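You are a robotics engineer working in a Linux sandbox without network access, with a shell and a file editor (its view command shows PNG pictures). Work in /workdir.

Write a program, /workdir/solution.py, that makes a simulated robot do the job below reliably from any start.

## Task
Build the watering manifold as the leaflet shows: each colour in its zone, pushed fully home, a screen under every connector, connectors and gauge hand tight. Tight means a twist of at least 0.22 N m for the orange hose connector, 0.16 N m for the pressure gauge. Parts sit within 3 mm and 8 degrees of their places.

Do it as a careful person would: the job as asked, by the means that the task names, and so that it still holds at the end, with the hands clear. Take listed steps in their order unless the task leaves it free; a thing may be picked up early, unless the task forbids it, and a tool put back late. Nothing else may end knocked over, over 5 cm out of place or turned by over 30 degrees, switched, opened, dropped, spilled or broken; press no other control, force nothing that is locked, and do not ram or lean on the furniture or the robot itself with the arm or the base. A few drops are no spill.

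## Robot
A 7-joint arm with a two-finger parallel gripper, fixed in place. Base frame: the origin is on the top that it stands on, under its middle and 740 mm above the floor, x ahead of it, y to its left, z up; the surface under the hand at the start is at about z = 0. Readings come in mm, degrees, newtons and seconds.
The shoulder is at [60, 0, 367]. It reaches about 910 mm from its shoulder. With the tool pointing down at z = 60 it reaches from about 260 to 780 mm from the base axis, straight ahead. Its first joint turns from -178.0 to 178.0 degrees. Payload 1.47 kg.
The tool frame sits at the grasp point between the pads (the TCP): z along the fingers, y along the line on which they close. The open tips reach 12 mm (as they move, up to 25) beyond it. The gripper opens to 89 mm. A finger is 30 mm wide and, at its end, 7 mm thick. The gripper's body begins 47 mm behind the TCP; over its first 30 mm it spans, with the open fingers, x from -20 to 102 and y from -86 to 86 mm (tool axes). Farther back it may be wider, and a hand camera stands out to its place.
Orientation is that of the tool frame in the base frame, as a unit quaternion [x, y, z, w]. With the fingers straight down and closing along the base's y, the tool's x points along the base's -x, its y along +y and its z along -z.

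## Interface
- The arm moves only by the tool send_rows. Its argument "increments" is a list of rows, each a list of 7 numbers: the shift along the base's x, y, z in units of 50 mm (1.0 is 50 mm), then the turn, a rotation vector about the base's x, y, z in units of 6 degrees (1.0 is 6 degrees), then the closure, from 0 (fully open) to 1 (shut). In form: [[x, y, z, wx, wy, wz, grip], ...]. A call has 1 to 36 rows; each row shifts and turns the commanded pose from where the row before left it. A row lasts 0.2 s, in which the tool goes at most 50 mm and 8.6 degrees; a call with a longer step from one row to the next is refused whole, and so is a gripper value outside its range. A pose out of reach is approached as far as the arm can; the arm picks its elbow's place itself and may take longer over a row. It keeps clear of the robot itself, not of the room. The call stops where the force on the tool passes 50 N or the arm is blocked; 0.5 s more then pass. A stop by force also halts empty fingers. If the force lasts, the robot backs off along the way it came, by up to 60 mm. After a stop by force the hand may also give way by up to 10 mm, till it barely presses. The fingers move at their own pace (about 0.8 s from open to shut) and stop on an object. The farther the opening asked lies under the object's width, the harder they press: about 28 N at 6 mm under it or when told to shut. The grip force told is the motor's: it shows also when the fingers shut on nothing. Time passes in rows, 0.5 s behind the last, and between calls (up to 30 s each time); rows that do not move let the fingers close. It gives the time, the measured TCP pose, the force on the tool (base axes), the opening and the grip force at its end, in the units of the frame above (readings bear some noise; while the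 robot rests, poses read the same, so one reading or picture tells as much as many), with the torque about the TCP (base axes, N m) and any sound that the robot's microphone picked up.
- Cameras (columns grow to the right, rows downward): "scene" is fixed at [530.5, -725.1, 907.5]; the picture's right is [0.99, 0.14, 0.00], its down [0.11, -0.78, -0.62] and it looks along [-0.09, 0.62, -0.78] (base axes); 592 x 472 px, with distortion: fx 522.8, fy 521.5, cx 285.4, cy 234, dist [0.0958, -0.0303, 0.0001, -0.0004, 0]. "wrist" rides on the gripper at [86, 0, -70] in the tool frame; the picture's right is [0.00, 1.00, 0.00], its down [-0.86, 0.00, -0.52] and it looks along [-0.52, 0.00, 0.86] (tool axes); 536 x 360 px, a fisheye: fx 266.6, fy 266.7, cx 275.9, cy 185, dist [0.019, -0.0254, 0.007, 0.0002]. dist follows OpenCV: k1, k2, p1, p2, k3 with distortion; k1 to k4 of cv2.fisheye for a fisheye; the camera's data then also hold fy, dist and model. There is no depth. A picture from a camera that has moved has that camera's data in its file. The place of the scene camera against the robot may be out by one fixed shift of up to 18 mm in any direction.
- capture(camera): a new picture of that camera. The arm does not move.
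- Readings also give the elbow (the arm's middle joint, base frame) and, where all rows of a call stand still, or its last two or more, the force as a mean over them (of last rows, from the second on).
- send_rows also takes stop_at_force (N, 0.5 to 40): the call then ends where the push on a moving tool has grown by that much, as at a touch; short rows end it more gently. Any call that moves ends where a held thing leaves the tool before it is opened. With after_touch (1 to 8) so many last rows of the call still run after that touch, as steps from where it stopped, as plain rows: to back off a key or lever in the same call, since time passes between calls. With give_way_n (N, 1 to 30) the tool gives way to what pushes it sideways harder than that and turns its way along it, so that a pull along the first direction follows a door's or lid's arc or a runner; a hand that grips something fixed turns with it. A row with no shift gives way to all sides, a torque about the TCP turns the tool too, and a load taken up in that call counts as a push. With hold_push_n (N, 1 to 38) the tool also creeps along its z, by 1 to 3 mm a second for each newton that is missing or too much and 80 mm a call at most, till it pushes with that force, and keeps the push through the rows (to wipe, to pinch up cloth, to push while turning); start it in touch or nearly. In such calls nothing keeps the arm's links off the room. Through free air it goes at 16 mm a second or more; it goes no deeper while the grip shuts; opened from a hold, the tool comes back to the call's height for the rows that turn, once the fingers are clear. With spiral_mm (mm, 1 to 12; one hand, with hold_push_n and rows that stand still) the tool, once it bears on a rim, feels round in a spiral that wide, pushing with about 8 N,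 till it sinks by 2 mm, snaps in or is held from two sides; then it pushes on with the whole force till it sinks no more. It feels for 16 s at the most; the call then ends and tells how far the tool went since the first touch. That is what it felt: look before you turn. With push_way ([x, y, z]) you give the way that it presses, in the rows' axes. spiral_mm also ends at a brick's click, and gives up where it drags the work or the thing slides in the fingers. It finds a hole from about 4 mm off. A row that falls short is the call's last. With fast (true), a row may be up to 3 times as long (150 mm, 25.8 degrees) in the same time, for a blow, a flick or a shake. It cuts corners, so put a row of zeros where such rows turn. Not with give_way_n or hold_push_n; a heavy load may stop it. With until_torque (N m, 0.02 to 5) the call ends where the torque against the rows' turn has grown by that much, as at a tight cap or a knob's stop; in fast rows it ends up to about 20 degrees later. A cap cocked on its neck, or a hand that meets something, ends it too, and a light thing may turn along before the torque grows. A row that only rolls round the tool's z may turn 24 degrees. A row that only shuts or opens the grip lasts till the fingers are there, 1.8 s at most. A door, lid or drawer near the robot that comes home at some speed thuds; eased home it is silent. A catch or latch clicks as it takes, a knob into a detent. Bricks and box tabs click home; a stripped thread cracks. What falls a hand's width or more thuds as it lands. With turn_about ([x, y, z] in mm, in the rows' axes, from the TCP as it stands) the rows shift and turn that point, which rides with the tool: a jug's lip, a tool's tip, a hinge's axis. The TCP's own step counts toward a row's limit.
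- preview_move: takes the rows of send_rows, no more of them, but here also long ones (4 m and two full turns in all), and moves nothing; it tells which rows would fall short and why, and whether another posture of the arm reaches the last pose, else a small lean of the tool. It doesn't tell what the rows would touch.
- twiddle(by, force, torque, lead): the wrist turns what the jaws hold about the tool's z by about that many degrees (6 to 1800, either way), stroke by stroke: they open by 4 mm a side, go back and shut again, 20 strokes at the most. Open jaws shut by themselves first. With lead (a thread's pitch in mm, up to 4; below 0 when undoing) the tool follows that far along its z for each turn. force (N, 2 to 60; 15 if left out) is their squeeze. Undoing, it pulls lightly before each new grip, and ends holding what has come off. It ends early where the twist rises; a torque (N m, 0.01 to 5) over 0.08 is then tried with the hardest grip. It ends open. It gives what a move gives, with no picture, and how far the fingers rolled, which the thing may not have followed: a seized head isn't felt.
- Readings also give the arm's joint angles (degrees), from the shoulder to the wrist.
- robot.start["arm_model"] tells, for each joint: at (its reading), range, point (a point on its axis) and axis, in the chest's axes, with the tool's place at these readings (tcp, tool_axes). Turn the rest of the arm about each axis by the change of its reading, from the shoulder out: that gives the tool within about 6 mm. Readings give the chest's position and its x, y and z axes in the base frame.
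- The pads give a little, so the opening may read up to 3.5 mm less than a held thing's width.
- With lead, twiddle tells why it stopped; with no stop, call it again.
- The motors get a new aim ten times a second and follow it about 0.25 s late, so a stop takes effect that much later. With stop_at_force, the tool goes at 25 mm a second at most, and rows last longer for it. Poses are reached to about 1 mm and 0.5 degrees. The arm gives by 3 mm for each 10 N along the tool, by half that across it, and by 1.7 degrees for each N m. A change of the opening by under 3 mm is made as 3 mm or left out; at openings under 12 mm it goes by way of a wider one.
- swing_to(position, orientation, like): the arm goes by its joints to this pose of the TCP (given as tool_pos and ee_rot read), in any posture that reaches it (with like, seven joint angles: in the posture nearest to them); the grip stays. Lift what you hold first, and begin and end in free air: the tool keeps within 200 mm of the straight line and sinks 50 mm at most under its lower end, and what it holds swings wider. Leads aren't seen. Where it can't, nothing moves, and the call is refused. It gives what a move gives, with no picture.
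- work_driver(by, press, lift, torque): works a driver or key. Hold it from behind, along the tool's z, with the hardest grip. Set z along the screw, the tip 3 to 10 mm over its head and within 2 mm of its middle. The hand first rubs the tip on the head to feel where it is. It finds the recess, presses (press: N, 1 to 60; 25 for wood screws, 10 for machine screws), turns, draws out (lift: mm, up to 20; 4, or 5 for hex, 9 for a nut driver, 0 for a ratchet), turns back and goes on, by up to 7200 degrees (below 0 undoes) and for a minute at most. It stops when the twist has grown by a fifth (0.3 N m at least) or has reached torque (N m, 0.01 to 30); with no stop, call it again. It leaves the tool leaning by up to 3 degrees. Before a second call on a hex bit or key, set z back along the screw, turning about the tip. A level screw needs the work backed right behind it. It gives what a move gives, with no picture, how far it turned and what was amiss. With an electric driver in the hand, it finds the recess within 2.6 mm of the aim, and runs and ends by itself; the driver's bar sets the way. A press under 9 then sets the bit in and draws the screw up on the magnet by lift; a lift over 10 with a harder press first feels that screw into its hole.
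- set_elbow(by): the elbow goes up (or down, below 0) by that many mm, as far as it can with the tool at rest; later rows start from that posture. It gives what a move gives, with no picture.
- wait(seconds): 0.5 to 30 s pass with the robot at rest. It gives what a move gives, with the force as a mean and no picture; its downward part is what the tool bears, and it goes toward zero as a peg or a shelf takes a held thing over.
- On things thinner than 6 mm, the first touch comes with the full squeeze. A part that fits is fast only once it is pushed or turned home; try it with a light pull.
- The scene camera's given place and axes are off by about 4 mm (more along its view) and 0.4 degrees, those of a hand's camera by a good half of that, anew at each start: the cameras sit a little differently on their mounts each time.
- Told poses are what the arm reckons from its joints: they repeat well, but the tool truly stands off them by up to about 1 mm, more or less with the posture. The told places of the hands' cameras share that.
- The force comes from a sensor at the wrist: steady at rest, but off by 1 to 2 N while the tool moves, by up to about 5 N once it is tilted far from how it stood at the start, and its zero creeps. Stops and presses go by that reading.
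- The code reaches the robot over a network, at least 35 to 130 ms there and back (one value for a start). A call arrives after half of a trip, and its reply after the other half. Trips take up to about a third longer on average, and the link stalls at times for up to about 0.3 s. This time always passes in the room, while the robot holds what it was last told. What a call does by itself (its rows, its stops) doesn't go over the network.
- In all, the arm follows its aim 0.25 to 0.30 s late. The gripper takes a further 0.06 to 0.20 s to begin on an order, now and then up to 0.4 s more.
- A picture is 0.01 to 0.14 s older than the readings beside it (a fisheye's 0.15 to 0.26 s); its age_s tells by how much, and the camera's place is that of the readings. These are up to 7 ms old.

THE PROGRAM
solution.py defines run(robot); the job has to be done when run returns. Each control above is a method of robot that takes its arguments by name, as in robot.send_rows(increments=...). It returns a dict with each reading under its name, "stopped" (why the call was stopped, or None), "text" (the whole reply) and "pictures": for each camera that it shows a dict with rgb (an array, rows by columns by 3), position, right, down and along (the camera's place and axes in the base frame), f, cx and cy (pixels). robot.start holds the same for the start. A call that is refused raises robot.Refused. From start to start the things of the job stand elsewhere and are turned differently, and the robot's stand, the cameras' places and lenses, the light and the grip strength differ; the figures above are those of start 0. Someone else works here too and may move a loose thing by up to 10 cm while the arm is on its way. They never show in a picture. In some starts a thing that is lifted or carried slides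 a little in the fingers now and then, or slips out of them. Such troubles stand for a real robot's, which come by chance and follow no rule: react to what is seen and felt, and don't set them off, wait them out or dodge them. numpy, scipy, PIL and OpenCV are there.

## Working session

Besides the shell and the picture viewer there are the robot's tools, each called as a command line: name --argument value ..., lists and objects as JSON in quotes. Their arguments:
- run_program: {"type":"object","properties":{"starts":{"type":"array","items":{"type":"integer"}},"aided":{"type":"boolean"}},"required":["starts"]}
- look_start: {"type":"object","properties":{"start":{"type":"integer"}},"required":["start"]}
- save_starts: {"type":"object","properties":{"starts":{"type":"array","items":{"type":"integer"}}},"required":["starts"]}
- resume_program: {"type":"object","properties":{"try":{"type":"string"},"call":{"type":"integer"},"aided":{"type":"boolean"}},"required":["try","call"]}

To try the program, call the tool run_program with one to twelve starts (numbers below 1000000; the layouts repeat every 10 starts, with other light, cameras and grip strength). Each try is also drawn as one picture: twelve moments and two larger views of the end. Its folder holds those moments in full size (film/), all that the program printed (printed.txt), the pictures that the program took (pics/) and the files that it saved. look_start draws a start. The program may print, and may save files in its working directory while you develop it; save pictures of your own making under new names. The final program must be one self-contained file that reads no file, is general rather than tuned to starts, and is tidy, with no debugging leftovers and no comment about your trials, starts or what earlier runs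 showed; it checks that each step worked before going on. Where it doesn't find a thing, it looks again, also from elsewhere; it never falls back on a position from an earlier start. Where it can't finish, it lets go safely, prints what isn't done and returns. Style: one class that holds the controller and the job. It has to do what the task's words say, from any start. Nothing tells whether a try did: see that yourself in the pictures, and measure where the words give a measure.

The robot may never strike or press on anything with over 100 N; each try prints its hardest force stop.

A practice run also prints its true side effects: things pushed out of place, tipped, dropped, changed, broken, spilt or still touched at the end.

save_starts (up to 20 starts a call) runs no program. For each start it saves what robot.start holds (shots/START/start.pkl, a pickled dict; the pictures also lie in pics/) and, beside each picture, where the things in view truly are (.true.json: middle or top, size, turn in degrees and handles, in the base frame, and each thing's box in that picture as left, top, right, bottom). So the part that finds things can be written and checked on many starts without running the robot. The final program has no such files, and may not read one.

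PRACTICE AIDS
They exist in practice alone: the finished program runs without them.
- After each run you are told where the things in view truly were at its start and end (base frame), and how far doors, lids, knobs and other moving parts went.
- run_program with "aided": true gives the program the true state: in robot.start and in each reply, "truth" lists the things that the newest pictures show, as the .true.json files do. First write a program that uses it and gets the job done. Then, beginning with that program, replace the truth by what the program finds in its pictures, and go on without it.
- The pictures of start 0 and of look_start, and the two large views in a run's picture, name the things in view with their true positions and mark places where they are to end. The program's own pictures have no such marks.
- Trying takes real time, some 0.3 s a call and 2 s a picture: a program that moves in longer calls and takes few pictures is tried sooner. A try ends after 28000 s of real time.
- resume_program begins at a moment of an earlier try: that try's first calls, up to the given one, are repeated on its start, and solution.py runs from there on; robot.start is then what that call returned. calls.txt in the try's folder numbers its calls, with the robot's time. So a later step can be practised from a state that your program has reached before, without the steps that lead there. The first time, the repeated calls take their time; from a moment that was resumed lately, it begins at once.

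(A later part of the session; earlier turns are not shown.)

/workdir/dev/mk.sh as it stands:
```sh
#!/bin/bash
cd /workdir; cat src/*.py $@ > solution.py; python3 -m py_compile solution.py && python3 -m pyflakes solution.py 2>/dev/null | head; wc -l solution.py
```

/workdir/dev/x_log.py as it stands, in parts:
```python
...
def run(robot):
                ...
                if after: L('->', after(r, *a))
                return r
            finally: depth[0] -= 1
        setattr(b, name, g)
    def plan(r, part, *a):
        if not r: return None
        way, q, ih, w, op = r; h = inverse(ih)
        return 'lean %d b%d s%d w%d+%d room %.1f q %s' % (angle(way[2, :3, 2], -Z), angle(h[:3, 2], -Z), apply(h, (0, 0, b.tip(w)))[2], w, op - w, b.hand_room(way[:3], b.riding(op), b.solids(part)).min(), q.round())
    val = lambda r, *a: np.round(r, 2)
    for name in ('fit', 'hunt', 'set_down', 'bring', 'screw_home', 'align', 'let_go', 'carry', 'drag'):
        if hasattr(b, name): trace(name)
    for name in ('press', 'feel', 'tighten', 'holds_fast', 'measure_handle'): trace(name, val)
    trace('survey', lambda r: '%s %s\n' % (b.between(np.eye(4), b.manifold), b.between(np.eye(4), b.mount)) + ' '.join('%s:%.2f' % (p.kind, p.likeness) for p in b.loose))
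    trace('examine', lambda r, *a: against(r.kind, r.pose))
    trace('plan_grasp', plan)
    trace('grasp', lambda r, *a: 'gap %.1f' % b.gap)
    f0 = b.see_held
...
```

```bash
cd /workdir && cat src/40_find.py src/45_survey.py
```

```text
    # ---------------------------------------------------------------- finding the manifold

    def aim_camera(self, point, distance, unlike=(), rolled=None):
        """Takes the camera to where it sees a point, if it can from another side than the views unlike."""
        slant, around, roll = grid((8, 22, 36, 50), np.arange(0, 360, 45), np.arange(0, 360, 30))
        cameras = shift(*point) @ turn(Z, around) @ turn(Y, slant) @ turn(Z, roll - around) @ shift(z=distance) @ turn(X, 170)
        tools, sights = cameras @ inverse(self.camera), cameras[:, :3, 3] - point
        solids = self.solids()
        blocked = self.distance(point + unit(sights)[:, None] * np.arange(55, distance, 10)[:, None], 0, solids) < 15
        costs = (slant / 30) ** 2 + (angle(tools[:, :3, 2], -Z) / 45) ** 2 + 6 * blocked
        for view in unlike:
            costs += np.maximum(0, 35 - angle(sights, view.pose[:3, 3] - point)) / 5
        if rolled is not None:
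            costs += np.abs(wrap(roll - rolled)) / 20
        room = self.hand_room(tools, self.riding(), solids)
        self.go(tools[:, None], np.where((room > 25) & (self.spare_reach(tools) > 8), costs + np.maximum(0, 50 - room) / 15, np.inf))
        return self.look()

    def pattern(self, marks):
        """A thing known only by some spots on it and around it: (x, y, z, colour, weight)."""
        return SimpleNamespace(points=np.array([m[:3] for m in marks], float), normals=np.tile(Z, (len(marks), 1)),
                               colours=np.array([self.COLOURS.index(m[3]) for m in marks]),
                               areas=np.array([m[4] for m in marks]), profiles=[], middle=np.zeros(3))

    def spot_manifold(self, views):
        """Looks for the row of labels in front of the white pipe: how well it is seen, and its frame."""
        marks = [(x + 23 + dx, self.LABEL_Y + dy, self.LABEL_Z, colour, 1.2)
                 for x, colour in zip(self.PORTS, self.VALVES) for dx in (-2, 2) for dy in (-3, 3)]
        marks += [(x + dx, self.LABEL_Y + dy, self.LABEL_Z, "wood", 0.5) for x in self.PORTS for dx in (-40, 40) for dy in (-6, 6)]
        marks += [(x, y, 0, "wood", 0.5) for x in range(-160, 161, 40) for y in (-65, -80)]
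        marks += [(x, y, 45, "white", 0.6) for x in range(-170, 171, 20) for y in (-8, 4)]
        shape = self.pattern(marks)
        poses = [shift(*place) @ turn(Z, np.arange(0, 360, 3)) @ shift(-x - 23, -self.LABEL_Y, -self.LABEL_Z)
                 for x, colour in zip(self.PORTS, self.VALVES)
                 for place in self.peaks(views, [self.COLOURS.index(colour)], shift(z=self.LABEL_Z), 900, 8, 25)]
        if not poses:
            return 0.0, None
        pose = self.search(shape, np.vstack(poses), views, lambda pose: np.diag([3, 3, 0, 0, 0, 1.5]))
        shown, area = self.cover(shape, pose[None], views)
        return shown[0] / (area[0] + 5), pose

    def find_manifold(self):
        """First roughly, from the scene camera or with the hand turned about; then from close by."""
        for attempt in range(8):
            views = [self.view(self.robot.capture(camera="scene")["pictures"]["scene"]), self.look()]
            seen, pose = max((self.spot_manifold([view]) for view in views), key=lambda found: found[0])
            if seen > 0.4:
                self.manifold = pose
                seen, pose = self.spot_manifold([self.aim_camera(apply(pose, (0, -50, 0)), 360)])
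                if seen > 0.4:
                    self.manifold = pose
                    return
            self.manifold = None
            self.glide(self.aim @ turn(Z, self.random.uniform(-120, 120) / 2 - self.joints[6] / 2) @ shift(z=-15))
        raise Setback("the manifold is not to be seen")

    def calibrate(self, views):
        """Fits the manifold's place and the camera's seat on the hand to the labels' edges in all views."""
        rim = [(x + dx, dy, 1, 0) for x in self.PORTS for dx in range(-25, 14, 4) for dy in (-10.1, 10.1)]
        rim += [(x, dy, 0, 1) for x in (*np.subtract(self.PORTS, 30.2), self.PORTS[3] + 30.2) for dy in range(-6, 7, 2)]
        points = np.array([(x, self.LABEL_Y + dy, self.LABEL_Z) for x, dy, _, _ in rim])
        directions = np.array([(ax, ay, 0) for _, _, ax, ay in rim], float)
        colours = np.full(len(points), self.COLOURS.index("wood"))
        warmth = np.array([[1], [0], [-1]], np.float32)
        rough, x = self.manifold, np.zeros(10)

        def pixels_of(x):
            self.mount = moved(np.eye(4), np.zeros(3), x[:6] * [2, 2, 2, 0.3, 0.3, 0.3])
            self.manifold = moved(rough, rough[:3, 3], np.r_[x[6:9] * [10, 10, 3], 0, 0, 3 * x[9]])
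            for view in views:
                view.pose = view.told @ self.mount
            return np.vstack([self.project(view, apply(self.manifold, points)) for view in views])

        for reach in (7, 6, 5, 4, 3, 2, 1.5):
            pixels_of(x)
            edges = [self.edges(view, apply(self.manifold, points), directions @ self.manifold[:3, :3].T, colours, reach, warmth)
                     for view in views]
            x = self.adjust(pixels_of, edges, x, reach / 3)
        found, across, weight = (np.concatenate(column) for column in zip(*edges))
        error = np.abs(((pixels_of(x) - found) * across).sum(1))
        if (weight * (error < 1.5)).sum() < 250:
            raise Setback("the labels are not seen well enough")

    def measure_leaflet(self, views):
        """Finds the foot of the leaflet, which stands behind the manifold, by its white margin against the table."""
        face = turn(X, -self.LEAFLET_LEAN)
        marks = [(*apply(face, (side * x, 0, z)), "white", 1) for side in (-1, 1) for x in (204, 207) for z in range(5, 60, 6)]
        marks += [(side * x, y, 0, "wood", 1) for side in (-1, 1) for x in (213, 217) for y in range(0, 16, 3)]
        marks += [mark for x in range(-200, 201, 20) for mark in ((*apply(face, (x, 0, 3)), "white", 1), (x, -3, 0, "wood", 1))]
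        x, y, turned = grid(np.arange(-60, 61, 5), np.arange(110, 160, 4), np.arange(-5, 5.1, 1))
        self.leaflet = self.search(self.pattern(marks), self.manifold @ shift(x, y) @ turn(Z, turned), views,
                                   lambda pose: np.diag([3, 3, 0, 0, 0, 0.7]))

    def survey(self):
        """Measures the manifold from four sides, with the hand turned four ways, and finds the parts."""
        self.find_manifold()
        views = []
        for x, rolled in ((-60, 0), (60, 90), (60, 180), (-60, 270)):
            views.append(self.aim_camera(apply(self.manifold, (x, self.LABEL_Y, 15)), 210, views, rolled))
        views += [self.aim_camera(apply(self.manifold, (x, y, 0)), 330) for x, y in self.BENCH]
        views = [self.hide(view, bench=False) for view in views]
        self.manifold = self.spot_manifold(views)[1]
        self.calibrate(views)
        self.measure_leaflet(views)
        self.discover([self.hide(view) for view in views])

    # ---------------------------------------------------------------- finding the parts

    def middle(self, part):
        return apply(part.pose, self.shapes[part.kind].middle)

    def ground(self, place):
        """The point under a place on the table, the holder or the board."""
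        x, y, _ = apply(inverse(self.manifold), place)
        height = 15 if abs(x) < 185 and abs(y) < 50 else 6 if abs(x) < 135 and abs(y + 120) < 25 else 0
        return apply(self.manifold, (x, y, height))

    def best_views(self, place, views):
        """The up to three views that show a place best."""
        around = place + np.stack(grid((-20, 0, 20), (-20, 0, 20), (0,)), 1)
        worth = np.array([np.mean(~view.hidden[self.cells(view, self.project(view, around))]) ** 2
                          / np.linalg.norm(view.pose[:3, 3] - place) for view in views])
        return [views[k] for k in np.argsort(-worth)[:3] if worth[k] >= 0.35 * worth.max()]

    def freedoms(self, pose, level):
        """The ways in which a resting thing's pose is uncertain, by how much; with level, those along the table."""
        ways = [[*4 * X, 0, 0, 0], [*4 * Y, 0, 0, 0], [0, 0, 0, *8 * Z], [0, 0, 0, *12 * pose[:3, 2]]]
        return np.array(ways if level else ways + [[*1.5 * Z, 0, 0, 0], [0, 0, 0, *2 * X], [0, 0, 0, *2 * Y]])

    def identify(self, kind, place, views):
        """A part of a kind, resting near a place in the way that suits the views best."""
        shape, found, odds = self.shapes[kind], [], []
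        for tilt in shape.tilts:
            for roll in shape.rolls if tilt % 180 else (0,):
                headings = np.arange(0, 360, 20) if tilt % 180 or len(shape.rolls) > 1 else np.zeros(1)
                poses = shift(*self.ground(place)) @ turn(Z, headings) @ self.rest(shape, tilt, roll)
                found.append(self.search(shape, poses, views, lambda pose: self.freedoms(pose, True)))
                odds.append(1.0 if tilt == shape.tilts[0] else 0.9)
        pose = found[np.argmax(self.cover(shape, np.array(found), views)[0] * odds)]
        return SimpleNamespace(kind=kind, pose=pose, likeness=self.likeness(shape, pose, views), tries=0)

    def polish(self, part, views):
        """Fits a resting part to the edges in the views; its height and tilt too, if it does not rest flat."""
        shape = self.shapes[part.kind]
        pose, propped = (self.refine(shape, part.pose, views, self.freedoms(part.pose, level)) for level in (True, False))
        if angle(pose[:3, 2], propped[:3, 2]) > 7 or abs(apply(pose, shape.middle)[2] - apply(propped, shape.middle)[2]) > 4:
            pose = propped
        rolls = np.arange(-45, 46, 3)
        lows = np.array([self.lowest(shape, pose @ turn(Z, roll)) for roll in rolls]) - self.manifold[2, 3]
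        part.pose = pose @ turn(Z, rolls[np.argmin(np.abs(rolls) - 9 * np.minimum(lows + 1, 0))])  # no handle in the table
        part.likeness = self.likeness(shape, part.pose, views)
        return part

    def wanted(self, kind):
        """How many parts of a kind are neither fitted, nor held, nor known to lie somewhere."""
        known = self.loose + self.fitted + [self.held] * (self.held is not None)
        return (3 if kind in ("screen", "connector") else 1) - sum(part.kind == kind for part in known)

    def discover(self, views):
        """Looks in the views for the parts that are missing."""
        def free(kind, place):
            return all(self.distance(place[None, None], 0, self.part_solids(part.kind, part.pose))[0] > 0.5 * self.shapes[kind].radius
                       for part in self.loose)

        candidates = []
        for kind, shape in self.shapes.items():
            if self.wanted(kind):
                level = self.manifold @ shift(-40, -60, shape.height)
                colours = [shape.colour] + [self.COLOURS.index("white")] * (kind == "gauge")
                places = [place for place in self.peaks(views, colours, level, 430, 2 * shape.radius, 15) if free(kind, place)]
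                candidates += [self.identify(kind, place, self.best_views(place, views)) for place in places[:4 + self.wanted(kind)]]
        for part in sorted(candidates, key=lambda part: -part.likeness):
            if part.likeness > 0.3 and self.wanted(part.kind) and free(part.kind, self.middle(part)):
                self.loose.append(part)

    def gone(self, part, view):
        """Whether a view shows a part's place well, but not the part."""
        shape = self.shapes[part.kind]
        shown, area = self.cover(shape, part.pose[None], [view])
        near = np.linalg.norm(view.pose[:3, 3] - self.middle(part)) < 300
        return near and area[0] > shape.areas[shape.colours == shape.colour].sum() / 9 and shown[0] < 0.25 * area[0]

    def forget(self, part):
        self.loose = [other for other in self.loose if other is not part]
        self.fitted = [other for other in self.fitted if other is not part]

    def update(self, view):
        """Follows the loose parts that have been moved; one that is not seen again keeps its old place."""
        gone = [part for part in self.loose if self.gone(part, view)]
        for part in gone:
            self.forget(part)
        if gone:
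            self.discover([view])
        for part in gone:
            if self.wanted(part.kind):
                self.loose.append(part)
        return view

    def hunt(self, kind, near):
        """Looks for a missing part: about where it was last, then all over the bench, each time from new sides."""
        spots = [(*apply(inverse(self.manifold), near)[:2], 300)] * 2
        spots += [(x, y, 320) for x, y in self.BENCH]
        spots += [(x, y, 230) for x in (-300, -150, 0, 150, 260) for y in (90, -90, -280)]
        views = []
        for x, y, distance in spots:
            try:
                views.append(self.hide(self.aim_camera(apply(self.manifold, (x, y, 0)), distance, views[-1:])))
            except Setback:
                continue
            self.discover(views[-1:])
            if any(part.kind == kind for part in self.loose):
                return
        raise Setback(f"the {kind} is nowhere to be seen")

    def examine(self, kind):
        """Measures a loose part of a kind from two sides."""
        place = self.pose[:3, 3]
        for _ in range(6):
            if not any(part.kind == kind for part in self.loose):
                self.hunt(kind, place)
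            part = min((part for part in self.loose if part.kind == kind),
                       key=lambda part: abs(apply(inverse(self.manifold), self.middle(part))[1] - 30) + 200 * part.tries)
            place, views = self.middle(part), []
            for distance in (200, 180):
                views.append(self.hide(self.aim_camera(place, distance, views)))
                if self.gone(part, views[-1]):
                    break
            else:
                found = self.polish(self.identify(kind, place, views), views)
                if found.likeness > 0.3 and not any(self.gone(found, view) for view in views):
                    part.pose = found.pose
                    self.update(views[-1])
                    return part
            self.forget(part)
            self.discover(views[-1:])
        raise Setback(f"the {kind} cannot be made out")
```

```bash
cd /workdir && cat src/50_hold.py src/60_fit.py
```

```text
    # ---------------------------------------------------------------- taking and setting down

    def holds(self, kind, to_fit):
        """Poses of the tool on a part, all closing along the part's y; the widths gripped, and costs."""
        shape, poses, widths, costs = self.shapes[kind], [], [], []
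        limit = 165 if not to_fit else 0 if kind in self.THREADS else 45 if kind == "screen" else 90
        for k, (low, high, radius) in enumerate(shape.grips[:1] if limit < 90 else shape.grips):
            short = high - low < 10
            s, depth, lean, off = grid(np.linspace(low, high, int((high - low) / 8) + 2), (0, 2, 4, 6, 9, 13, 17),
                                       np.arange(-limit, limit + 1, 15), (0, -5, 5, -9, 9) if short else (0,))
            tip = self.tip(2 * radius)
            tools = shift(z=s) @ turn(Y, 180 - lean) @ shift(off, 0, depth - tip)
            axis = apply(inverse(tools), np.arange(low + 0.5, high)[:, None] * Z)
            on_pad = (np.abs(axis[..., 0]) < 13.5) & (np.abs(axis[..., 2] - tip + 16.5) < 14)
            contact = on_pad.sum(1)
            aside = np.abs((axis[..., 0] * on_pad).sum(1)) / np.maximum(contact, 1)
            good = contact >= min(8, 0.7 * (high - low))
            poses.append(tools[good])
            widths.append(np.full(good.sum(), 2 * radius))
            costs.append((np.maximum(0, min(20, high - low) - contact) / 3 + (aside / 6) ** 2 + 4 * short * k)[good])
        return np.vstack(poses), np.concatenate(widths), np.concatenate(costs)

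    def way_costs(self, ways, width, opening, solids):
        """What ways (n, m, 4, 4) cost on which the hand passes open, and holds a width at the middle pose:
        the less room and reach are left and the more it leans, the more."""
        tools = ways[:, ways.shape[1] // 2]
        lean, reach = angle(tools[:, :3, 2], -Z), self.spare_reach(ways).min(1)
        costs = (lean / 45) ** 2 + 2 * np.maximum(0, -tools[:, 2, 0]) + np.maximum(0, 40 - reach) / 10
        room = np.where((lean < 100) & (reach > 2), 6.0, 0)
        open_hand = np.vstack([np.add(self.HAND_BALLS, [0, 0, 0, 4]), self.finger_balls(opening)])
        for poses, balls in [(tools, self.finger_balls(width)), *((poses, open_hand) for poses in ways.swapaxes(0, 1))]:
            left = room > 0.8
            if left.any():
                room[left] = np.minimum(room[left], self.hand_room(poses[left], balls, solids, 6.0))
        return np.where(room > 0.8, costs + (6 - room) ** 2 / 8, np.inf)

    @staticmethod
    def way_to_take(tools):
        return np.stack([tools @ shift(z=-60), tools @ shift(z=-25), tools, shift(z=15) @ tools, shift(z=45) @ tools], 1)

    @staticmethod
    def way_to_put(tools):
        return np.stack([shift(z=45) @ tools, tools, tools @ shift(z=-40)], 1)

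    def plan_grasp(self, part, seats, seat_costs, to_fit):
        """The best grasp from which a part can go to one of the seats: the way of the tool, the posture
        at its start, the part's pose in the hand, the width gripped and the opening. None if there is none."""
        shape, solids = self.shapes[part.kind], self.solids(part)
        own = self.part_solids(part.kind, part.pose)
        holds, widths, costs = self.holds(part.kind, to_fit)
        poses = [part.pose] + [part.pose @ shift(z=shape.length) @ turn(Y, 180)] * ("riser" in part.kind)
        turns = np.vstack([pose @ turn(Z, heading(pose[2]) + np.arange(0, 360, 10)) for pose in poses])
        options = []
        for width in np.unique(widths):
            index = np.flatnonzero(widths == width)
            onward = self.way_costs(self.way_to_put((seats[::3] @ holds[index, None]).reshape(-1, 4, 4)), width, width + 10, solids)
            costs[index] += (onward.reshape(len(index), -1) + seat_costs[::3]).min(1)
            index, about = grid(index[np.isfinite(costs[index])], np.arange(len(turns)))
            tools = turns[about] @ holds[index]
            keep = np.flatnonzero((tools[:, 2, 2] < -0.3) & (self.spare_reach(tools) > 2))
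            for balls, things, least in ((self.finger_balls(width), solids, 0.8), (self.riding(width + 1), own, -0.3)):
                keep = keep[self.hand_room(tools[keep], balls, things, 1.0) > least] if len(keep) else keep
            for spare, extra in ((16, 0), (10, 0.7), (6, 2)) if len(keep) else ():
                ways = self.way_to_take(tools[keep])
                total = costs[index[keep]] + extra + self.way_costs(ways, width, width + spare, solids)
                total[self.hand_room(ways[:, 1], self.riding(width + spare), own, 2.0) < 1.5] = np.inf
                options += [(c, k, a, width + spare) for c, k, a in zip(total, index[keep], about[keep]) if np.isfinite(c)]
        best_of = {}
        for option in sorted(options):
            best_of.setdefault((option[2], round(heading(holds[option[1], ::2, 2]))), option)
        if not best_of:
            return None
        total, index, about, openings = (np.array(column) for column in zip(*best_of.values()))
        ways = self.way_to_take(turns[about] @ holds[index])
        for _ in range(6):
            best = self.choose(ways, total)
            if best is None:
                return None
            _, k, posture = best
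            onward, width = self.way_to_put(seats @ holds[index[k]]), widths[index[k]]
            if self.choose(onward, self.way_costs(onward, width, width + 10, solids) + seat_costs, posture):
                return ways[k], posture, inverse(ways[k, 2]) @ poses[about[k] // 36], width, openings[k]
            total[angle(holds[index, :3, 2], holds[index[k], :3, 2]) < 1] = np.inf
        return None

    def grasp(self, part, plan):
        """Comes over a part, makes sure of its place, takes it and lifts it."""
        way, posture, in_hand, width, opening = plan
        shape = self.shapes[part.kind]
        part.tries += 1
        self.open_to(opening)
        self.travel(posture)
        self.trim(way[0])
        view = self.hide(self.look())
        if self.gone(part, view):
            self.forget(part)
            self.discover([view])
            raise Setback(f"the {part.kind} has been moved")
        self.update(view)
        change = self.refine(shape, part.pose, [view], self.freedoms(part.pose, True)[:2] / 6) @ inverse(part.pose)
        way = change @ way
        if self.hand_room(way[:3], self.riding(opening), self.solids(part)).min() < -1 or np.abs(change[:2, 3]).max() > 3:
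            raise Setback(f"things have changed around the {part.kind}")
        self.retreat = way[0]
        if self.line(way[1], step=10, stop_at_force=4) or self.line(way[2] @ shift(z=-2), step=3, stop_at_force=4):
            raise Setback(f"the fingers met something on their way to the {part.kind}")
        self.line(way[2], step=1, stop_at_force=4)
        self.open_to(0)
        if not (width - 4.5 < self.gap < width + 3 or part.kind == "screen" and 5 < self.gap < width):
            self.open_to(opening)
            raise Setback(f"the fingers did not shut on the {part.kind} as they should")
        self.forget(part)
        self.held, self.in_hand, self.width = part, inverse(self.pose) @ way[2] @ in_hand, width
        self.in_hand = shift(y=-apply(self.in_hand, shape.middle)[1]) @ self.in_hand
        self.retreat = None
        self.glide(way[3], way[4], step=12)

    def see_held(self):
        """Measures how the part lies in the fingers, in which it may have slid."""
        shape, view = self.shapes[self.held.kind], self.hide(self.look(), bench=False)
        pose = self.pose @ self.in_hand
        ways = np.zeros((4, 6))
        ways[:2, :3] = self.pose[:3, ::2].T[:2]
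        ways[2:, 3:] = self.pose[:3, 1], pose[:3, 2]
        slid = self.search(shape, pose[None], [view], lambda _: 5 * ways)
        (before, after), area = self.cover(shape, np.array([pose, slid]), [view])
        if after > before + 0.12 * area[0]:
            pose = self.refine(shape, slid, [view], 3 * ways)
        self.in_hand = inverse(self.pose) @ self.refine(shape, pose, [view], ways * [[0.7], [0.7], [0.5], [2]])

    def carry(self, seats, seat_costs, turning=0):
        """Brings the held part over the best of the seats, from which the tool can turn it by so many
        degrees. Returns the tool's pose with the part seated."""
        for _ in range(3):
            ways = self.way_to_put(seats @ inverse(self.in_hand))
            costs = self.way_costs(ways, self.width, self.width + 10, self.solids()) + seat_costs
            spins = seats[:, None] @ turn(Z, -np.arange(0, turning + 1, 20)) @ inverse(self.in_hand)
            best = self.choose(np.concatenate([ways[:, :1], spins] + [ways[:, 2:]] * (not turning), 1), costs)
            if best is None:
                break
            self.travel(best[2])
            self.see_held()
            tool = seats[best[1]] @ inverse(self.in_hand)
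            if np.abs(self.between(ways[best[1], 1], tool)).max() < 3:
                return tool
        raise Setback(f"the {self.held.kind} cannot be brought to its place as it is held")

    def let_go(self, among):
        """Opens the fingers and draws them back; the part stays where it is, among the loose or the fitted ones."""
        among.append(self.held)
        self.held.pose, self.held = self.pose @ self.in_hand, None
        self.retreat = self.pose @ shift(z=-40)
        self.open_to(self.width + 10)
        self.back_off()

    def back_off(self):
        if self.retreat is not None:
            retreat, self.retreat = self.retreat, None
            self.glide(retreat, step=15)

    def resting_places(self, kind):
        """Poses in which a part can be set down on a free spot of the table, and their costs."""
        x, y = grid(np.arange(-280, 231, 30), np.arange(-360, -150, 30))
        spots = apply(self.manifold, np.stack([x, y, 0 * x], 1))
        room = self.distance(spots[:, None] + [0, 0, 25], -25, self.solids()[1:])
        spot = spots[np.argmax(room - np.abs(np.linalg.norm(spots, axis=1) - 480) / 8)]
        shape, seats, costs = self.shapes[kind], [], []
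        for tilt in shape.tilts:
            rolls = (0,) if tilt % 180 == 0 else (60, 300) if "valve" in kind else range(0, 360, 30)
            seats += [shift(*spot) @ turn(Z, np.arange(0, 360, 40)) @ self.rest(shape, tilt, roll) for roll in rolls]
            costs += [0 if tilt == shape.tilts[0] else 8 + tilt / 10] * 9 * len(rolls)
        return np.vstack(seats), np.array(costs)

    def set_down(self):
        """Sets the held part down on a free spot of the table."""
        tool = self.carry(*self.resting_places(self.held.kind))
        self.glide(shift(z=12) @ tool)
        self.line(shift(z=-5) @ tool, step=1, stop_at_force=2)
        self.let_go(self.loose)

    def fetch(self, kind, seats):
        """Takes a part so that it can be fitted. One that lies too awkwardly is first set down better."""
        for _ in range(4):
            part = self.examine(kind)
            plan = self.plan_grasp(part, seats, np.zeros(len(seats)), to_fit=True)
            if plan:
                return self.grasp(part, plan)
            plan = self.plan_grasp(part, *self.resting_places(kind), to_fit=False)
            if not plan:
                part.tries += 1
                break
            self.grasp(part, plan)
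            self.set_down()
        raise Setback(f"there is no way to take the {kind}")

    # ---------------------------------------------------------------- fitting

    def stack(self, port):
        """The parts at a port, from below."""
        return [part for part in self.fitted if part.port == port]

    def mouth(self, port):
        """The frame on top of what there is at a port, with x to the labels."""
        stack = self.stack(port)
        height = apply(inverse(self.manifold) @ stack[-1].pose, self.shapes[stack[-1].kind].length * Z)[2] if stack else self.RIM
        return self.manifold @ shift(self.PORTS[port], 0, height) @ turn(Z, -90)

    def bring(self, kind, port):
        """Fetches a part and leaves it in the mouth of its port; a threaded one with its thread caught."""
        mouth, fit = self.mouth(port), self.FITS[kind.split()[-1]]
        turns = np.arange(-180, 180, 15)
        seats = mouth @ shift(z=-fit.held) @ turn(Z, turns)
        self.fetch(kind, seats)
        tool = self.carry(seats, np.abs(turns) / 150 * ("valve" in kind), 240 * (kind in self.THREADS))
        self.retreat, over = shift(z=45) @ tool, shift(z=fit.held + 4) @ tool
        self.glide(over, step=15)
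        self.trim(over)
        self.heard, unloaded = "", self.force[2]

        def depth():
            return mouth[2, 3] - (self.pose @ self.in_hand)[2, 3]

        self.line(shift(z=-4) @ tool, step=1, stop_at_force=3)
        if depth() < fit.least or kind in self.THREADS:
            self.send(np.zeros((3, 6)), hold_push_n=9, spiral_mm=4, push_way=[0, 0, -1])
            self.relieve(unloaded)
        if depth() < fit.least - 1:
            raise Setback(f"the {kind} does not go into its place")
        if kind in self.THREADS:
            axis = (self.pose @ self.in_hand)[:3, 3] - self.pose[:3, 3]
            self.screw(min(260, self.spare_roll()), turn_about=axis.tolist(), until_torque=0.15)
            if not self.holds_fast(unloaded):
                raise Setback(f"the thread of the {kind} has not caught")
        part = self.held
        part.port, part.home = port, mouth @ shift(z=-fit.home)
        if kind in self.THREADS:
            part.home[:2, 3] = (self.pose @ self.in_hand)[:2, 3]
        self.let_go(self.fitted)
        return part

    def relieve(self, unloaded):
        """Rises till the tool barely presses."""
        for _ in range(4):
            if self.force[2] - unloaded > 2:
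                self.send([[0, 0, 0.25 * (self.force[2] - unloaded), 0, 0, 0], [0] * 6, [0] * 6])

    def holds_fast(self, unloaded):
        """Whether the held part bears a light pull."""
        self.relieve(unloaded)
        for _ in range(8):
            self.send([[0, 0, 0.7, 0, 0, 0], [0] * 6, [0] * 6])
            if self.force[2] < unloaded - 2.5:
                return True
        return False

    def from_above(self, part, height, gap, headings, turning=0):
        """Brings the fingertips straight over a height on a fitted part, ready to turn it by so many
        degrees (clockwise). Returns the tool's pose at that height."""
        self.open_to(gap)
        tools = part.home @ hand((0, 0, height + self.tip(gap)), headings)
        rise = self.shapes[self.stack(part.port)[-1].kind].length + self.stack(part.port)[-1].home[2, 3] - part.home[2, 3] - height + 25
        ways = np.stack([shift(z=rise) @ tools] + [tools @ turn(Z, a) for a in np.linspace(0, turning, 1 + int(abs(turning) + 19) // 20)], 1)
        room = self.hand_room(ways, self.riding(gap), self.solids(*self.stack(part.port))).min(1)
        way = self.go(ways, np.where(room > 2, np.maximum(0, 12 - room) / 2, np.inf))
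        self.trim(way[0])
        self.retreat = way[0]
        return way[1]

    def feel(self, tool):
        """Lowers the tool to about a pose till it touches: how far above the pose that is."""
        if not self.line(shift(z=7) @ tool, step=3, stop_at_force=4):
            self.line(shift(z=-6) @ tool, step=0.8, stop_at_force=3)
        return self.pose[2, 3] - tool[2, 3]

    def press(self, part, force, snap=False):
        """Presses straight on a fitted part with the shut fingers; tells how far it then stands above its home."""
        tool = self.from_above(part, self.shapes[part.kind].length, 0, np.arange(0, 360, 30))
        above = self.feel(tool)
        if force and above > -1.5 - 2 * snap:
            self.send(np.zeros((12, 6)), hold_push_n=force, give_way_n=1)
            for _ in range(4):
                if snap and "snap" not in self.heard and self.force[2] < 44:
                    self.send([[0, 0, -1, 0, 0, 0], [0] * 6, [0] * 6])
            self.glide(shift(z=force / 3 + 6) @ self.aim, step=6)
            self.trim(shift(z=self.pose[2, 3] - tool[2, 3]) @ tool)
            above = self.feel(tool)
        self.back_off()
        return above

    def push_home(self, part):
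        """Pushes a riser or a valve home, or a screen onto its seat, and checks its height."""
        snap = part.kind != "screen"
        above = self.press(part, 38 if snap else 5, snap)
        if above < (-3.5 if snap else -1.3):
            self.forget(part)
            raise Setback(f"the {part.kind} is not in its place")
        if above > (2.8 if "snap" in self.heard else 1.3):
            raise Setback(f"the {part.kind} stands {above:.1f} mm proud")
        part.pose = shift(z=above) @ part.home @ turn(Z, heading((inverse(part.home) @ part.pose)[:, 0]))

    def spare_roll(self):
        return self.high[6] - 15 - self.joints[6]

    def screw(self, degrees, push=5, **options):
        """Turns the tool clockwise, pushing lightly; tells how far it has turned."""
        before, rows = heading(self.pose[:, 0]), int(degrees / 8) + 1
        self.send([[0] * 6] * 2 + [[0, 0, 0, 0, 0, -degrees / rows]] * rows, hold_push_n=push, **options)
        return (before - heading(self.pose[:, 0]) + 20) % 360 - 20

    def clasp(self, part, tool, width):
        """Shuts the fingers on a fitted part."""
        if self.line(tool, step=5, stop_at_force=5):
            raise Setback(f"the fingers met something on their way to the {part.kind}")
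        self.trim(tool)
        self.open_to(0)
        if abs(self.gap - width) > 4:
            raise Setback(f"the fingers did not shut on the {part.kind} as they should")

    def screw_home(self, part):
        """Runs a threaded part down, stroke by stroke, and tightens it."""
        low, _, radius = self.shapes[part.kind].grips[0]
        tool = self.from_above(part, low + 4.5, 2 * radius + 12, np.arange(0, 360, 15), 240)
        turned, seated = 0, False
        while True:
            self.clasp(part, shift(*tool[:3, 3]) @ hand((0, 0, 0), heading(-self.pose[:, 0])), 2 * radius)
            if seated:
                break
            turned += self.screw(min(250, self.spare_roll() - 12), until_torque=0.12) + self.screw(10)
            seated = self.twist > 0.11 or turned > 360 * self.THREADS[part.kind].turns
            self.open_to(2 * radius + 12)
            rows = int((self.joints[6] + (60 if seated else 130)) / 20)
            self.send([[0, 0, 0, 0, 0, 20]] * max(rows, 0))
        twist = self.tighten(self.THREADS[part.kind].tight + 0.07)
        self.open_to(2 * radius + 12)
        self.back_off()
        if twist < self.THREADS[part.kind].tight + 0.035:
            raise Setback(f"the {part.kind} has taken a twist of only {twist:.2f} N m")
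        part.pose = part.home

    def tighten(self, wanted):
        """Turns on in small steps up to a twist, and tells the twist reached. A valve turns along in its
        socket before that, unless it is braced: so the hand presses down, and aside while the twist stays level."""
        aside, most = np.zeros(3), 0.0
        for _ in range(int(min(100, self.spare_roll()) / 4)):
            self.send([[0, 0, 0, 0, 0, -2]] * 2 + [[0] * 6], hold_push_n=14)
            level, most = self.twist < most + 0.03, max(most, self.twist)
            if most >= wanted or "crack" in self.heard:
                break
            if level and np.hypot(*self.force[:2]) < 18 and np.linalg.norm(aside) < 16:
                aside += 2 * self.pose[:3, 1]
                self.send([[*2 * self.pose[:3, 1], 0, 0, 0]], hold_push_n=14)
        self.send([[*(4 * Z - aside) / 3, 0, 0, 0]] * 3)
        return most

    def measure_handle(self, valve):
        """By how many degrees a fitted valve's handle is turned from its place, anticlockwise."""
        shape, views = self.shapes[valve.kind], []
        for _ in range(2):
            views.append(self.hide(self.aim_camera(apply(valve.home, (10, 0, 60)), 190, views), bench=False))
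        poses = valve.home @ turn(Z, np.arange(0, 360, 3))
        pose = self.refine(shape, poses[np.argmax(self.cover(shape, poses, views)[0])], views, np.diag([1.5, 1.5, 1, 0.5, 0.5, 5]))
        off = heading((inverse(valve.home) @ pose)[:, 0])
        valve.pose = shift(z=valve.pose[2, 3] - valve.home[2, 3]) @ valve.home @ turn(Z, off)
        return off

    def align(self, valve):
        """Turns a fitted valve, by its body, till the handle points to the labels."""
        _, high, radius = self.shapes[valve.kind].grips[1]
        for _ in range(4):
            off = self.measure_handle(valve)
            if abs(off) < 3.5:
                return
            tool = self.from_above(valve, high - 11, 2 * radius + 9, off + np.array([-25, 0, 25, 155, 180, 205]), off)
            self.clasp(valve, tool, 2 * radius)
            self.line(tool @ turn(Z, off + 0.5 * np.sign(off)), step=6)
            valve.pose = valve.pose @ turn(Z, -off)
            self.open_to(2 * radius + 9)
            self.retreat = shift(z=self.retreat[2, 3] - tool[2, 3]) @ self.aim
            self.back_off()
        raise Setback(f"the handle of the {valve.kind} stays turned")
```

```bash
cd /workdir && cat src/70_job.py dev/off.py dev/t19.py dev/t14.py
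```

```text
    # ---------------------------------------------------------------- the job

    def steps(self):
        """The leaflet's steps in their order, as the kind of part and its port."""
        rounds = [c + " riser" for c in self.RISERS], [c + " valve" for c in self.VALVES], ["screen"] * 3, ["connector"] * 3
        return [("gauge", 3)] + [(kind, port) for kinds in rounds for port, kind in enumerate(kinds)]

    def recover(self):
        """After a setback: lets go of what is fitted, draws the hand back and sets down what it holds."""
        if self.held is None and self.closure == 1 and self.gap > 4:
            self.open_to(self.gap + 10)
        self.back_off()
        if self.held is not None:
            self.set_down()

    def persist(self, action, *arguments, attempts=4):
        """Does something, and begins it again after each setback."""
        for attempt in range(attempts):
            try:
                self.recover()
                return action(*arguments)
            except (Setback, self.robot.Refused) as setback:
                print(f"Setback: {setback}")
        raise Setback("it has gone wrong too often")

    def fit(self, kind, port):
        """One step of the leaflet, taken up from where it stands."""
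        stack = self.stack(port)
        part = stack[-1] if stack and stack[-1].kind == kind else self.bring(kind, port)
        if kind not in self.THREADS:
            return self.push_home(part)
        if part.pose is not part.home:
            self.screw_home(part)
        if kind == "connector":
            self.align(self.stack(port)[1])
        above = self.press(part, 25 if kind == "connector" else 0)
        if abs(above) > 2.5:
            raise Setback(f"the {kind} stands {above:.1f} mm off its height")

    def build(self):
        to_do = self.steps()
        try:
            self.persist(self.survey, attempts=3)
            while to_do:
                self.persist(self.fit, *to_do[0])
                to_do.pop(0)
        except Setback as setback:
            print(f"Giving up: {setback}")
        try:
            self.persist(self.withdraw, attempts=3)
        except Setback:
            self.open_to(self.FULL_GAP)
        print("Not done: " + ", ".join(f"{kind} at port {port + 1}" for kind, port in to_do) if to_do else "The manifold is built.")

    def withdraw(self):
        if self.manifold is not None:
            self.aim_camera(apply(self.manifold, (0, -80, 100)), 380)


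def run(robot):
    Builder(robot).build()
# offline harness: Builder on a saved start
import glob,pickle,json,time,numpy as np,cv2,sys
np.set_printoptions(precision=2, suppress=True, linewidth=200)
exec(''.join(open(f).read() for f in sorted(glob.glob('/workdir/src/*.py'))),globals())
class Mock:
    class Refused(Exception): pass
    def __init__(s,n): s.start=pickle.load(open(f'/workdir/shots/{n}/start.pkl','rb'))
def pic(f):
    f=f.replace('.png',''); d=json.load(open(f+'.json')); d['rgb']=cv2.imread(f+'.png')[...,::-1].copy(); return d
def save(f,im): cv2.imwrite(f,np.ascontiguousarray(np.clip(im,0,255).astype(np.uint8)[...,::-1]))
def tile(ims,cols):
    h=max(i.shape[0] for i in ims);w=max(i.shape[1] for i in ims)
    ims=[np.pad(i,((0,h-i.shape[0]),(0,w-i.shape[1]),(0,0))) for i in ims]
    while len(ims)%cols: ims.append(np.zeros_like(ims[0]))
    return np.vstack([np.hstack(ims[k:k+cols]) for k in range(0,len(ims),cols)])
MT={0:(550,-73,0,-45),1:(550,-73,0,-45),3:(550,-73,0,-45),2:(460,63,-2,180),9:(460,63,-2,180),5:(510,63,-2,180),6:(460,113,-2,180),7:(410,113,-2,180),4:(287,-490,0,-90),8:(352,-125,0,-135)}
def Mtrue(s): m=MT[s%10]; return shift(*m[:3])@turn(Z,m[3])
class Rec:
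    class Refused(Exception): pass
    def __init__(s,f):
        d=pickle.load(open(f,'rb')); s.start=d['start']; s.rec=d['rec']
def mkview(b,r):
    v=b.view(r['pic'],b.mount); v.tool,v.gap,v.joints=r['tool'],r['gap'],r['joints']; return v
def dots(im,px,col,sc=1):
    for u,v in px:
        u=int(round((u+.5)*sc-.5));v=int(round((v+.5)*sc-.5))
        if 0<=u<im.shape[1] and 0<=v<im.shape[0]: im[v,u]=col
def plane(b,v,M,xr,yr,z,res):
    xs=np.arange(*xr,res);ys=np.arange(*yr,res)[::-1]
    P=np.stack(np.broadcast_arrays(xs[None,:],ys[:,None],z),-1).astype(float)
    uv=b.project(v,apply(M,P.reshape(-1,3))).reshape(len(ys),len(xs),2).astype(np.float32)
    return cv2.remap(v.rgb,uv[...,0],uv[...,1],cv2.INTER_CUBIC)
import os
def calibrated(s,run='028'):
    R=Rec(f'/workdir/runs/{run}_start{s}/rec.pkl'); b=Builder(R)
    views=[b.hide(mkview(b,r),bench=False) for r in R.rec[1:11+1]]
    f=f'/workdir/v/cal{run}_{s}.pkl'
    if os.path.exists(f): b.manifold,b.mount=pickle.load(open(f,'rb'))
    else:
        q,b.manifold=b.spot_manifold(views); r0=b.manifold; res=b.calibrate(views); pickle.dump((b.manifold,b.mount),open(f,'wb'))
        print(s,'%.2f'%q,'rough',b.between(Mtrue(s),r0)[[0,1,5]],'fine',b.between(Mtrue(s),b.manifold)[[0,1,2,5]],b.between(np.eye(4),b.mount),res)
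    for v in views: v.pose=v.told@b.mount
    b.measure_leaflet(views)
    return R,b,views
NAMES={'filter screen':'screen','orange hose connector':'connector','pressure gauge':'gauge','red shut-off valve':'red valve','blue shut-off valve':'blue valve','green shut-off valve':'green valve'}
def truths(R):
    T={}
    for r in R.rec:
        for t in r['truth'] or []:
            k=NAMES.get(t['name'],t['name'])
            if k in NAMES.values() or 'riser' in k: T[k,tuple(np.round(np.array(t['centre'])/15))]=dict(t,kind=k)
    return list(T.values())
def centre(b,p):
    return apply(p.pose,((7 if 'valve' in p.kind else 0),0,b.shapes[p.kind].length/2))
def overlay(b,v,parts,sc=2,col=(255,0,255)):
    im=cv2.resize(v.rgb,None,fx=sc,fy=sc,interpolation=cv2.INTER_CUBIC)
    for p in parts:
        pts=b.outline(b.shapes[p.kind],apply(inverse(p.pose),v.pose[:3,3]))[0]
        dots(im,b.project(v,apply(p.pose,pts)),(0,255,255) if 'red' in p.kind or 'purple' in p.kind or p.kind in('screen','connector') else col,sc)
    return im
def crop(b,v,im,P,sc,w=200,h=None):
    h=h or w; c=(b.project(v,P)+.5)*sc; im=np.pad(im,((h,h),(w,w),(0,0))); u=int(np.clip(c[0],0,im.shape[1]-2*w))+w//2; t=int(np.clip(c[1],0,im.shape[0]-2*h))+h//2
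    return im[t:t+h,u:u+w].copy()
def restore(R,r,b=None):
    b=b or Builder(R); b.manifold,b.mount,b.leaflet=r['M'],r['mount'],r['leaflet']; b.pose,b.gap,b.joints=r['tool'],r['gap'],r['joints']
    mk=lambda L:[SimpleNamespace(kind=k,pose=p,likeness=1,tries=0) for k,p in L]
    b.loose,b.fitted=mk(r['loose']),mk(r['fitted']); b.held=None
    if r['held']: b.held=SimpleNamespace(kind=r['held'][0],tries=0); b.in_hand=r['held'][1]
    return b
from off import *
ims=[]
for run,calls in (('030_start1',(63,108)),('030_start2',(59,)),('030_start6',(64,161,205))):
    R=Rec(f'/workdir/runs/{run}/rec.pkl')
    for r in R.rec:
        if r['call'] in calls:
            b=restore(R,r); v=b.hide(mkview(b,r),bench=False)
            im=overlay(b,v,[SimpleNamespace(kind=b.held.kind,pose=b.pose@b.in_hand)],2)
            im[cv2.resize(v.hidden.astype(np.uint8),None,fx=2,fy=2)>0]+=[0,0,60]
            ims.append(im[200:720,280:820])
save('../v/a.png',tile(ims,3))
from off import *
def steps(b):
    out=[('gauge',3,61.5)]; Ls=list(b.RISERS.values())
    out+=[(c+' riser',i,53) for i,c in enumerate(b.RISERS)]
    out+=[(c+' valve',i,34+Ls[i]) for i,c in enumerate(b.VALVES)]
    out+=[('screen',i,34+Ls[i]+50) for i in range(3)]+[('connector',i,34+Ls[i]+55.5) for i in range(3)]
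    return out
for s in map(int,sys.argv[1:]):
    R,b,views=calibrated(s); views=[b.hide(v) for v in views[1:]]
    b.loose=pickle.load(open(f'../v/loose{s}.pkl','rb')); b.joints=views[-1].joints; out=[]
    for p in b.loose: b.polish(p,b.best_views(b.middle(p),views)); p.pose[2,3]+=b.ground(b.middle(p))[2]-b.lowest(b.shapes[p.kind],p.pose) if 'valve' not in p.kind else 0
    for kind,i,z in steps(b):
        part=min((p for p in b.loose if p.kind==kind),key=lambda p:abs(apply(inverse(b.manifold),b.middle(p))[1]-30))
        home=b.manifold@shift(b.PORTS[i],0,z); seats=home@shift(z=8*(kind=='screen'))@turn(Z,np.arange(0,360,15)); t0=time.time()
        plan=b.plan_grasp(part,seats,np.zeros(24),True); tag=''
        if not plan: plan=b.plan_grasp(part,*b.resting_places(kind),False); tag='STAGE '
        if plan:
            way,q,ih,w,op=plan; h=inverse(ih); room=b.hand_room(way[:3],b.riding(op),b.solids(part)).min()
            out.append('%s%s l%d b%d s%d x%d w%d+%d r%.1f %.0fs'%(tag,kind[:3]+kind[-2:],angle(way[2,:3,2],-Z),angle(h[:3,2],-Z),apply(h,(0,0,b.tip(w)))[2],ih[0,3] if abs(ih[2,2])>.99 else 0,w,op-w,room,time.time()-t0))
        else: out.append('NONE %s %s'%(kind,apply(inverse(b.manifold),b.middle(part)).round()))
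        b.forget(part); part.pose=home@turn(Z,-90); b.fitted.append(part)
    print(s,' | '.join(out),flush=True)
```

```bash
cd /workdir && sed -i 's/val = lambda r, \*a: np.round(r, 2)/val = lambda r, *a: round(float(r), 2)/' dev/x_log.py && dev/mk.sh dev/x_log.py && cut -c1-220 runs/031_start4/log.txt | head -60
```

```text
1518 solution.py
   0    0.0  survey
  42   49.9    -> [ 287.7 -489.9   -0.9    0.     0.   -89.9] [ 3.5  2.9 -3.6 -0.5  0.  -0.1]
connector:0.91 connector:0.91 connector:0.89 white riser:0.86 grey riser:0.85 red valve:0.84 green valve:0.80 purple riser:0.79 gauge:0.70 blue valve:0.61 screen:0.60 screen:0.55 screen:0.54
  42   49.9  fit gauge 3
  42   49.9    bring gauge 3
  42   49.9      examine gauge
  48   70.1        -> gauge M[222.7 -16.1  21.3] tilt 0 err [ 0.8 -0.6 -1.6] truetilt 0 yaw -93.0
  48   70.1      plan_grasp gauge  
  48   70.1        -> None
  48   70.1      plan_grasp gauge  
  48   70.1        -> lean 14 b14 s20 w49+16 room 5.4 q [-72.  58.  -1.  73.   2.  35.  -0.]
  48   70.1      grasp gauge 
  55   79.5        . send {'stop_at_force': 4} [268.5, -703.6, 65.7] F [0.2, -0.1, 0.0] T [0.02, 0.03, -0.01] gap 66.0 j7 -1.3  
  56   81.7        . send {'stop_at_force': 4} [270.0, -708.8, 43.1] F [0.1, -0.3, 0.2] T [0.04, 0.01, -0.01] gap 66.0 j7 -1.3  
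  57   83.9        . send {'stop_at_force': 4} [270.6, -710.3, 41.6] F [-0.3, -0.3, 0.3] T [0.05, -0.04, 0.02] gap 66.0 j7 -1.3  
  59   88.5        -> gap 49.2
  59   88.5      set_down
  59   88.5        carry  
  63   93.6          see_held [0. 0. 0. 0. 0. 0.] gauge M[ -10.  -329.4   65.8] tilt 0 err [ 0.2 -0.2 -1. ] truetilt 0 yaw -149.0
  65   95.3        . send {'stop_at_force': 2} [-40.9, -478.1, 41.4] F [0.1, -0.2, 0.2] T [0.01, 0.0, -0.01] gap 49.2 j7 29.3  stopped in row 16: the force on the tool changed by as much as was ask
  65   99.0        let_go 
  67  101.8      examine gauge
  73  107.7        -> gauge M[ -10.2 -329.8   21.3] tilt 0 err [-0.1 -0.  -1.6] truetilt 0 yaw -149.0
  73  107.7      plan_grasp gauge  
  73  107.7        -> lean 0 b0 s18 w49+16 room 21.1 q [-95.  27.  -7. 124.   6.  30. 101.]
  73  107.7      grasp gauge 
  80  114.2        . send {'stop_at_force': 4} [-41.5, -480.1, 64.2] F [0.1, 0.0, -0.1] T [0.01, -0.01, 0.01] gap 65.3 j7 100.8  
  81  116.4        . send {'stop_at_force': 4} [-41.6, -480.1, 41.1] F [0.2, 0.0, 0.0] T [0.0, 0.03, 0.0] gap 65.3 j7 100.1  
  82  118.6        . send {'stop_at_force': 4} [-41.8, -480.1, 40.3] F [0.1, -0.1, 0.0] T [0.01, 0.01, 0.0] gap 65.3 j7 100.1  
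  84  123.0        -> gap 49.2
  84  123.0      carry   240
  89  130.3        see_held [0. 0. 0. 0. 0. 0.] gauge M[120.1   0.  130.4] tilt 0 err [-0.1  0.  -1.5] truetilt 0 yaw 74.0
  93  133.3      . send {'stop_at_force': 3} [287.5, -610.0, 107.4] F [-0.2, -0.2, 0.1] T [0.03, 0.0, 0.0] gap 49.2 j7 -74.6  stopped in row 11: the force on the tool changed by as much as was ask
  94  136.1      . send {'hold_push_n': 9, 'spiral_mm': 4, 'push_way': [0, 0, -1]} [286.7, -609.7, 106.7] F [7.1, -4.8, 5.3] T [-0.03, -0.03, 0.0] gap 49.2 j7 -76.7  
  98  156.9      . send {'hold_push_n': 5, 'until_torque': 0.15} [287.6, -610.4, 105.3] F [7.6, -7.6, 3.8] T [0.23, -0.01, 0.04] gap 49.2 j7 134.7  
  98  164.3      holds_fast -0.6
 105  172.8  Traceback (most recent call last):
  File "solution.py", line 1514, in run
    try: b.build()
         ~~~~~~~^^
  File "solution.py", line 1434, in build
    self.persist(self.fit, *to_do[0])
    ~~~~~~~~~~~~^^^^^^^^^^^^^^^^^^^^^
  File "solution.py", line 1410, in persist
    return action(*arguments)
  File "solution.py", line 1492, in g
    r = f(*a, **k)
  File "solution.py", line 1418, in fit
    part = stack[-1] if stack and stack[-1].kind == kind else self.bring(kind, port)
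                                                              ~~~~~~~~~~^^^^^^^^^^^^
  File "solution.py", line 1492, in g
    r = f(*a, **k)
  File "solution.py", line 1240, in bring
    if not self.holds_fast(unloaded):
           ~~~~~~~~~~~~~~~^^^^^^^^^^
  File "solution.py", line 1493, in g
    if after: L('->', after(r, *a))
                      ~~~~~^^^^^^^
  File "solution.py", line 1501, in <lambda>
    val = lambda r, *a: np.round(r, 2)
```

run_program --starts '[6]' --aided true

```text
start 6: the program ran to its end; ended at 502 s after 289 calls; force stops 0; side effects: none; picture: runs/032_start6/film.png
truly, at the start (base frame, mm): filter screen middle [774.0, 96.0, 7.0], turned -157.0 degrees; filter screen middle [515.0, 378.0, 7.0], turned 61.0 degrees; filter screen middle [246.0, 334.0, 7.0], turned -55.0 degrees; white riser middle [409.0, 333.0, 11.0], turned -133.0 degrees; red shut-off valve middle [173.0, -63.0, 15.0], turned -176.0 degrees; orange hose connector middle [685.0, 149.0, 18.0], turned 75.0 degrees; grey riser middle [705.0, 225.0, 11.0], turned 91.0 degrees; blue shut-off valve middle [240.0, 156.0, 14.0], turned 16.0 degrees; orange hose connector middle [718.0, 16.0, 18.0], turned 7.0 degrees; purple riser middle [633.0, 335.0, 11.0], turned 54.0 degrees; green shut-off valve middle [252.0, 49.0, 14.0], turned -8.0 degrees; orange hose connector middle [320.0, 358.0, 18.0], turned 117.0 degrees; pressure gauge middle [403.0, 39.0, 20.0], turned 114.0 degrees; manifold leaflet middle [460.0, -112.0, 131.0], turned 179.0 degrees
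truly, at the end (base frame, mm): filter screen middle [774.0, 96.0, 7.0], turned -157.0 degrees; filter screen middle [515.0, 378.0, 7.0], turned 61.0 degrees; filter screen middle [246.0, 334.0, 7.0], turned -55.0 degrees; white riser middle [580.0, 113.0, 82.0], turned 105.0 degrees; red shut-off valve middle [173.0, -63.0, 15.0], turned -176.0 degrees; orange hose connector middle [685.0, 149.0, 18.0], turned 75.0 degrees; grey riser middle [500.0, 113.0, 89.0], turned 100.0 degrees; blue shut-off valve middle [240.0, 156.0, 14.0], turned 16.0 degrees; orange hose connector middle [718.0, 16.0, 18.0], turned 7.0 degrees; purple riser middle [420.0, 113.0, 96.0], turned 82.0 degrees; green shut-off valve middle [252.0, 49.0, 14.0], turned -8.0 degrees; orange hose connector middle [320.0, 358.0, 18.0], turned 117.0 degrees; pressure gauge middle [340.0, 113.0, 81.0], turned 164.0 degrees; plywood screen holder middle [460.0, 233.0, 11.0], turned 180.0 degrees; manifold leaflet middle [460.0, -112.0, 131.0], turned 179.0 degrees
268 Setback: there is no way to take the red valve
277 Setback: there is no way to take the red valve
277 Setback: no clear way for the arm
286 Setback: there is no way to take the red valve
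286 Giving up: it has gone wrong too often
289 Not done: red valve at port 1, blue valve at port 2, green valve at port 3, screen at port 1, screen at port 2, screen at port 3, connector at port 1, connector at port 2, connector at port 3
calls 289 clock 501.8 cpu 34
```

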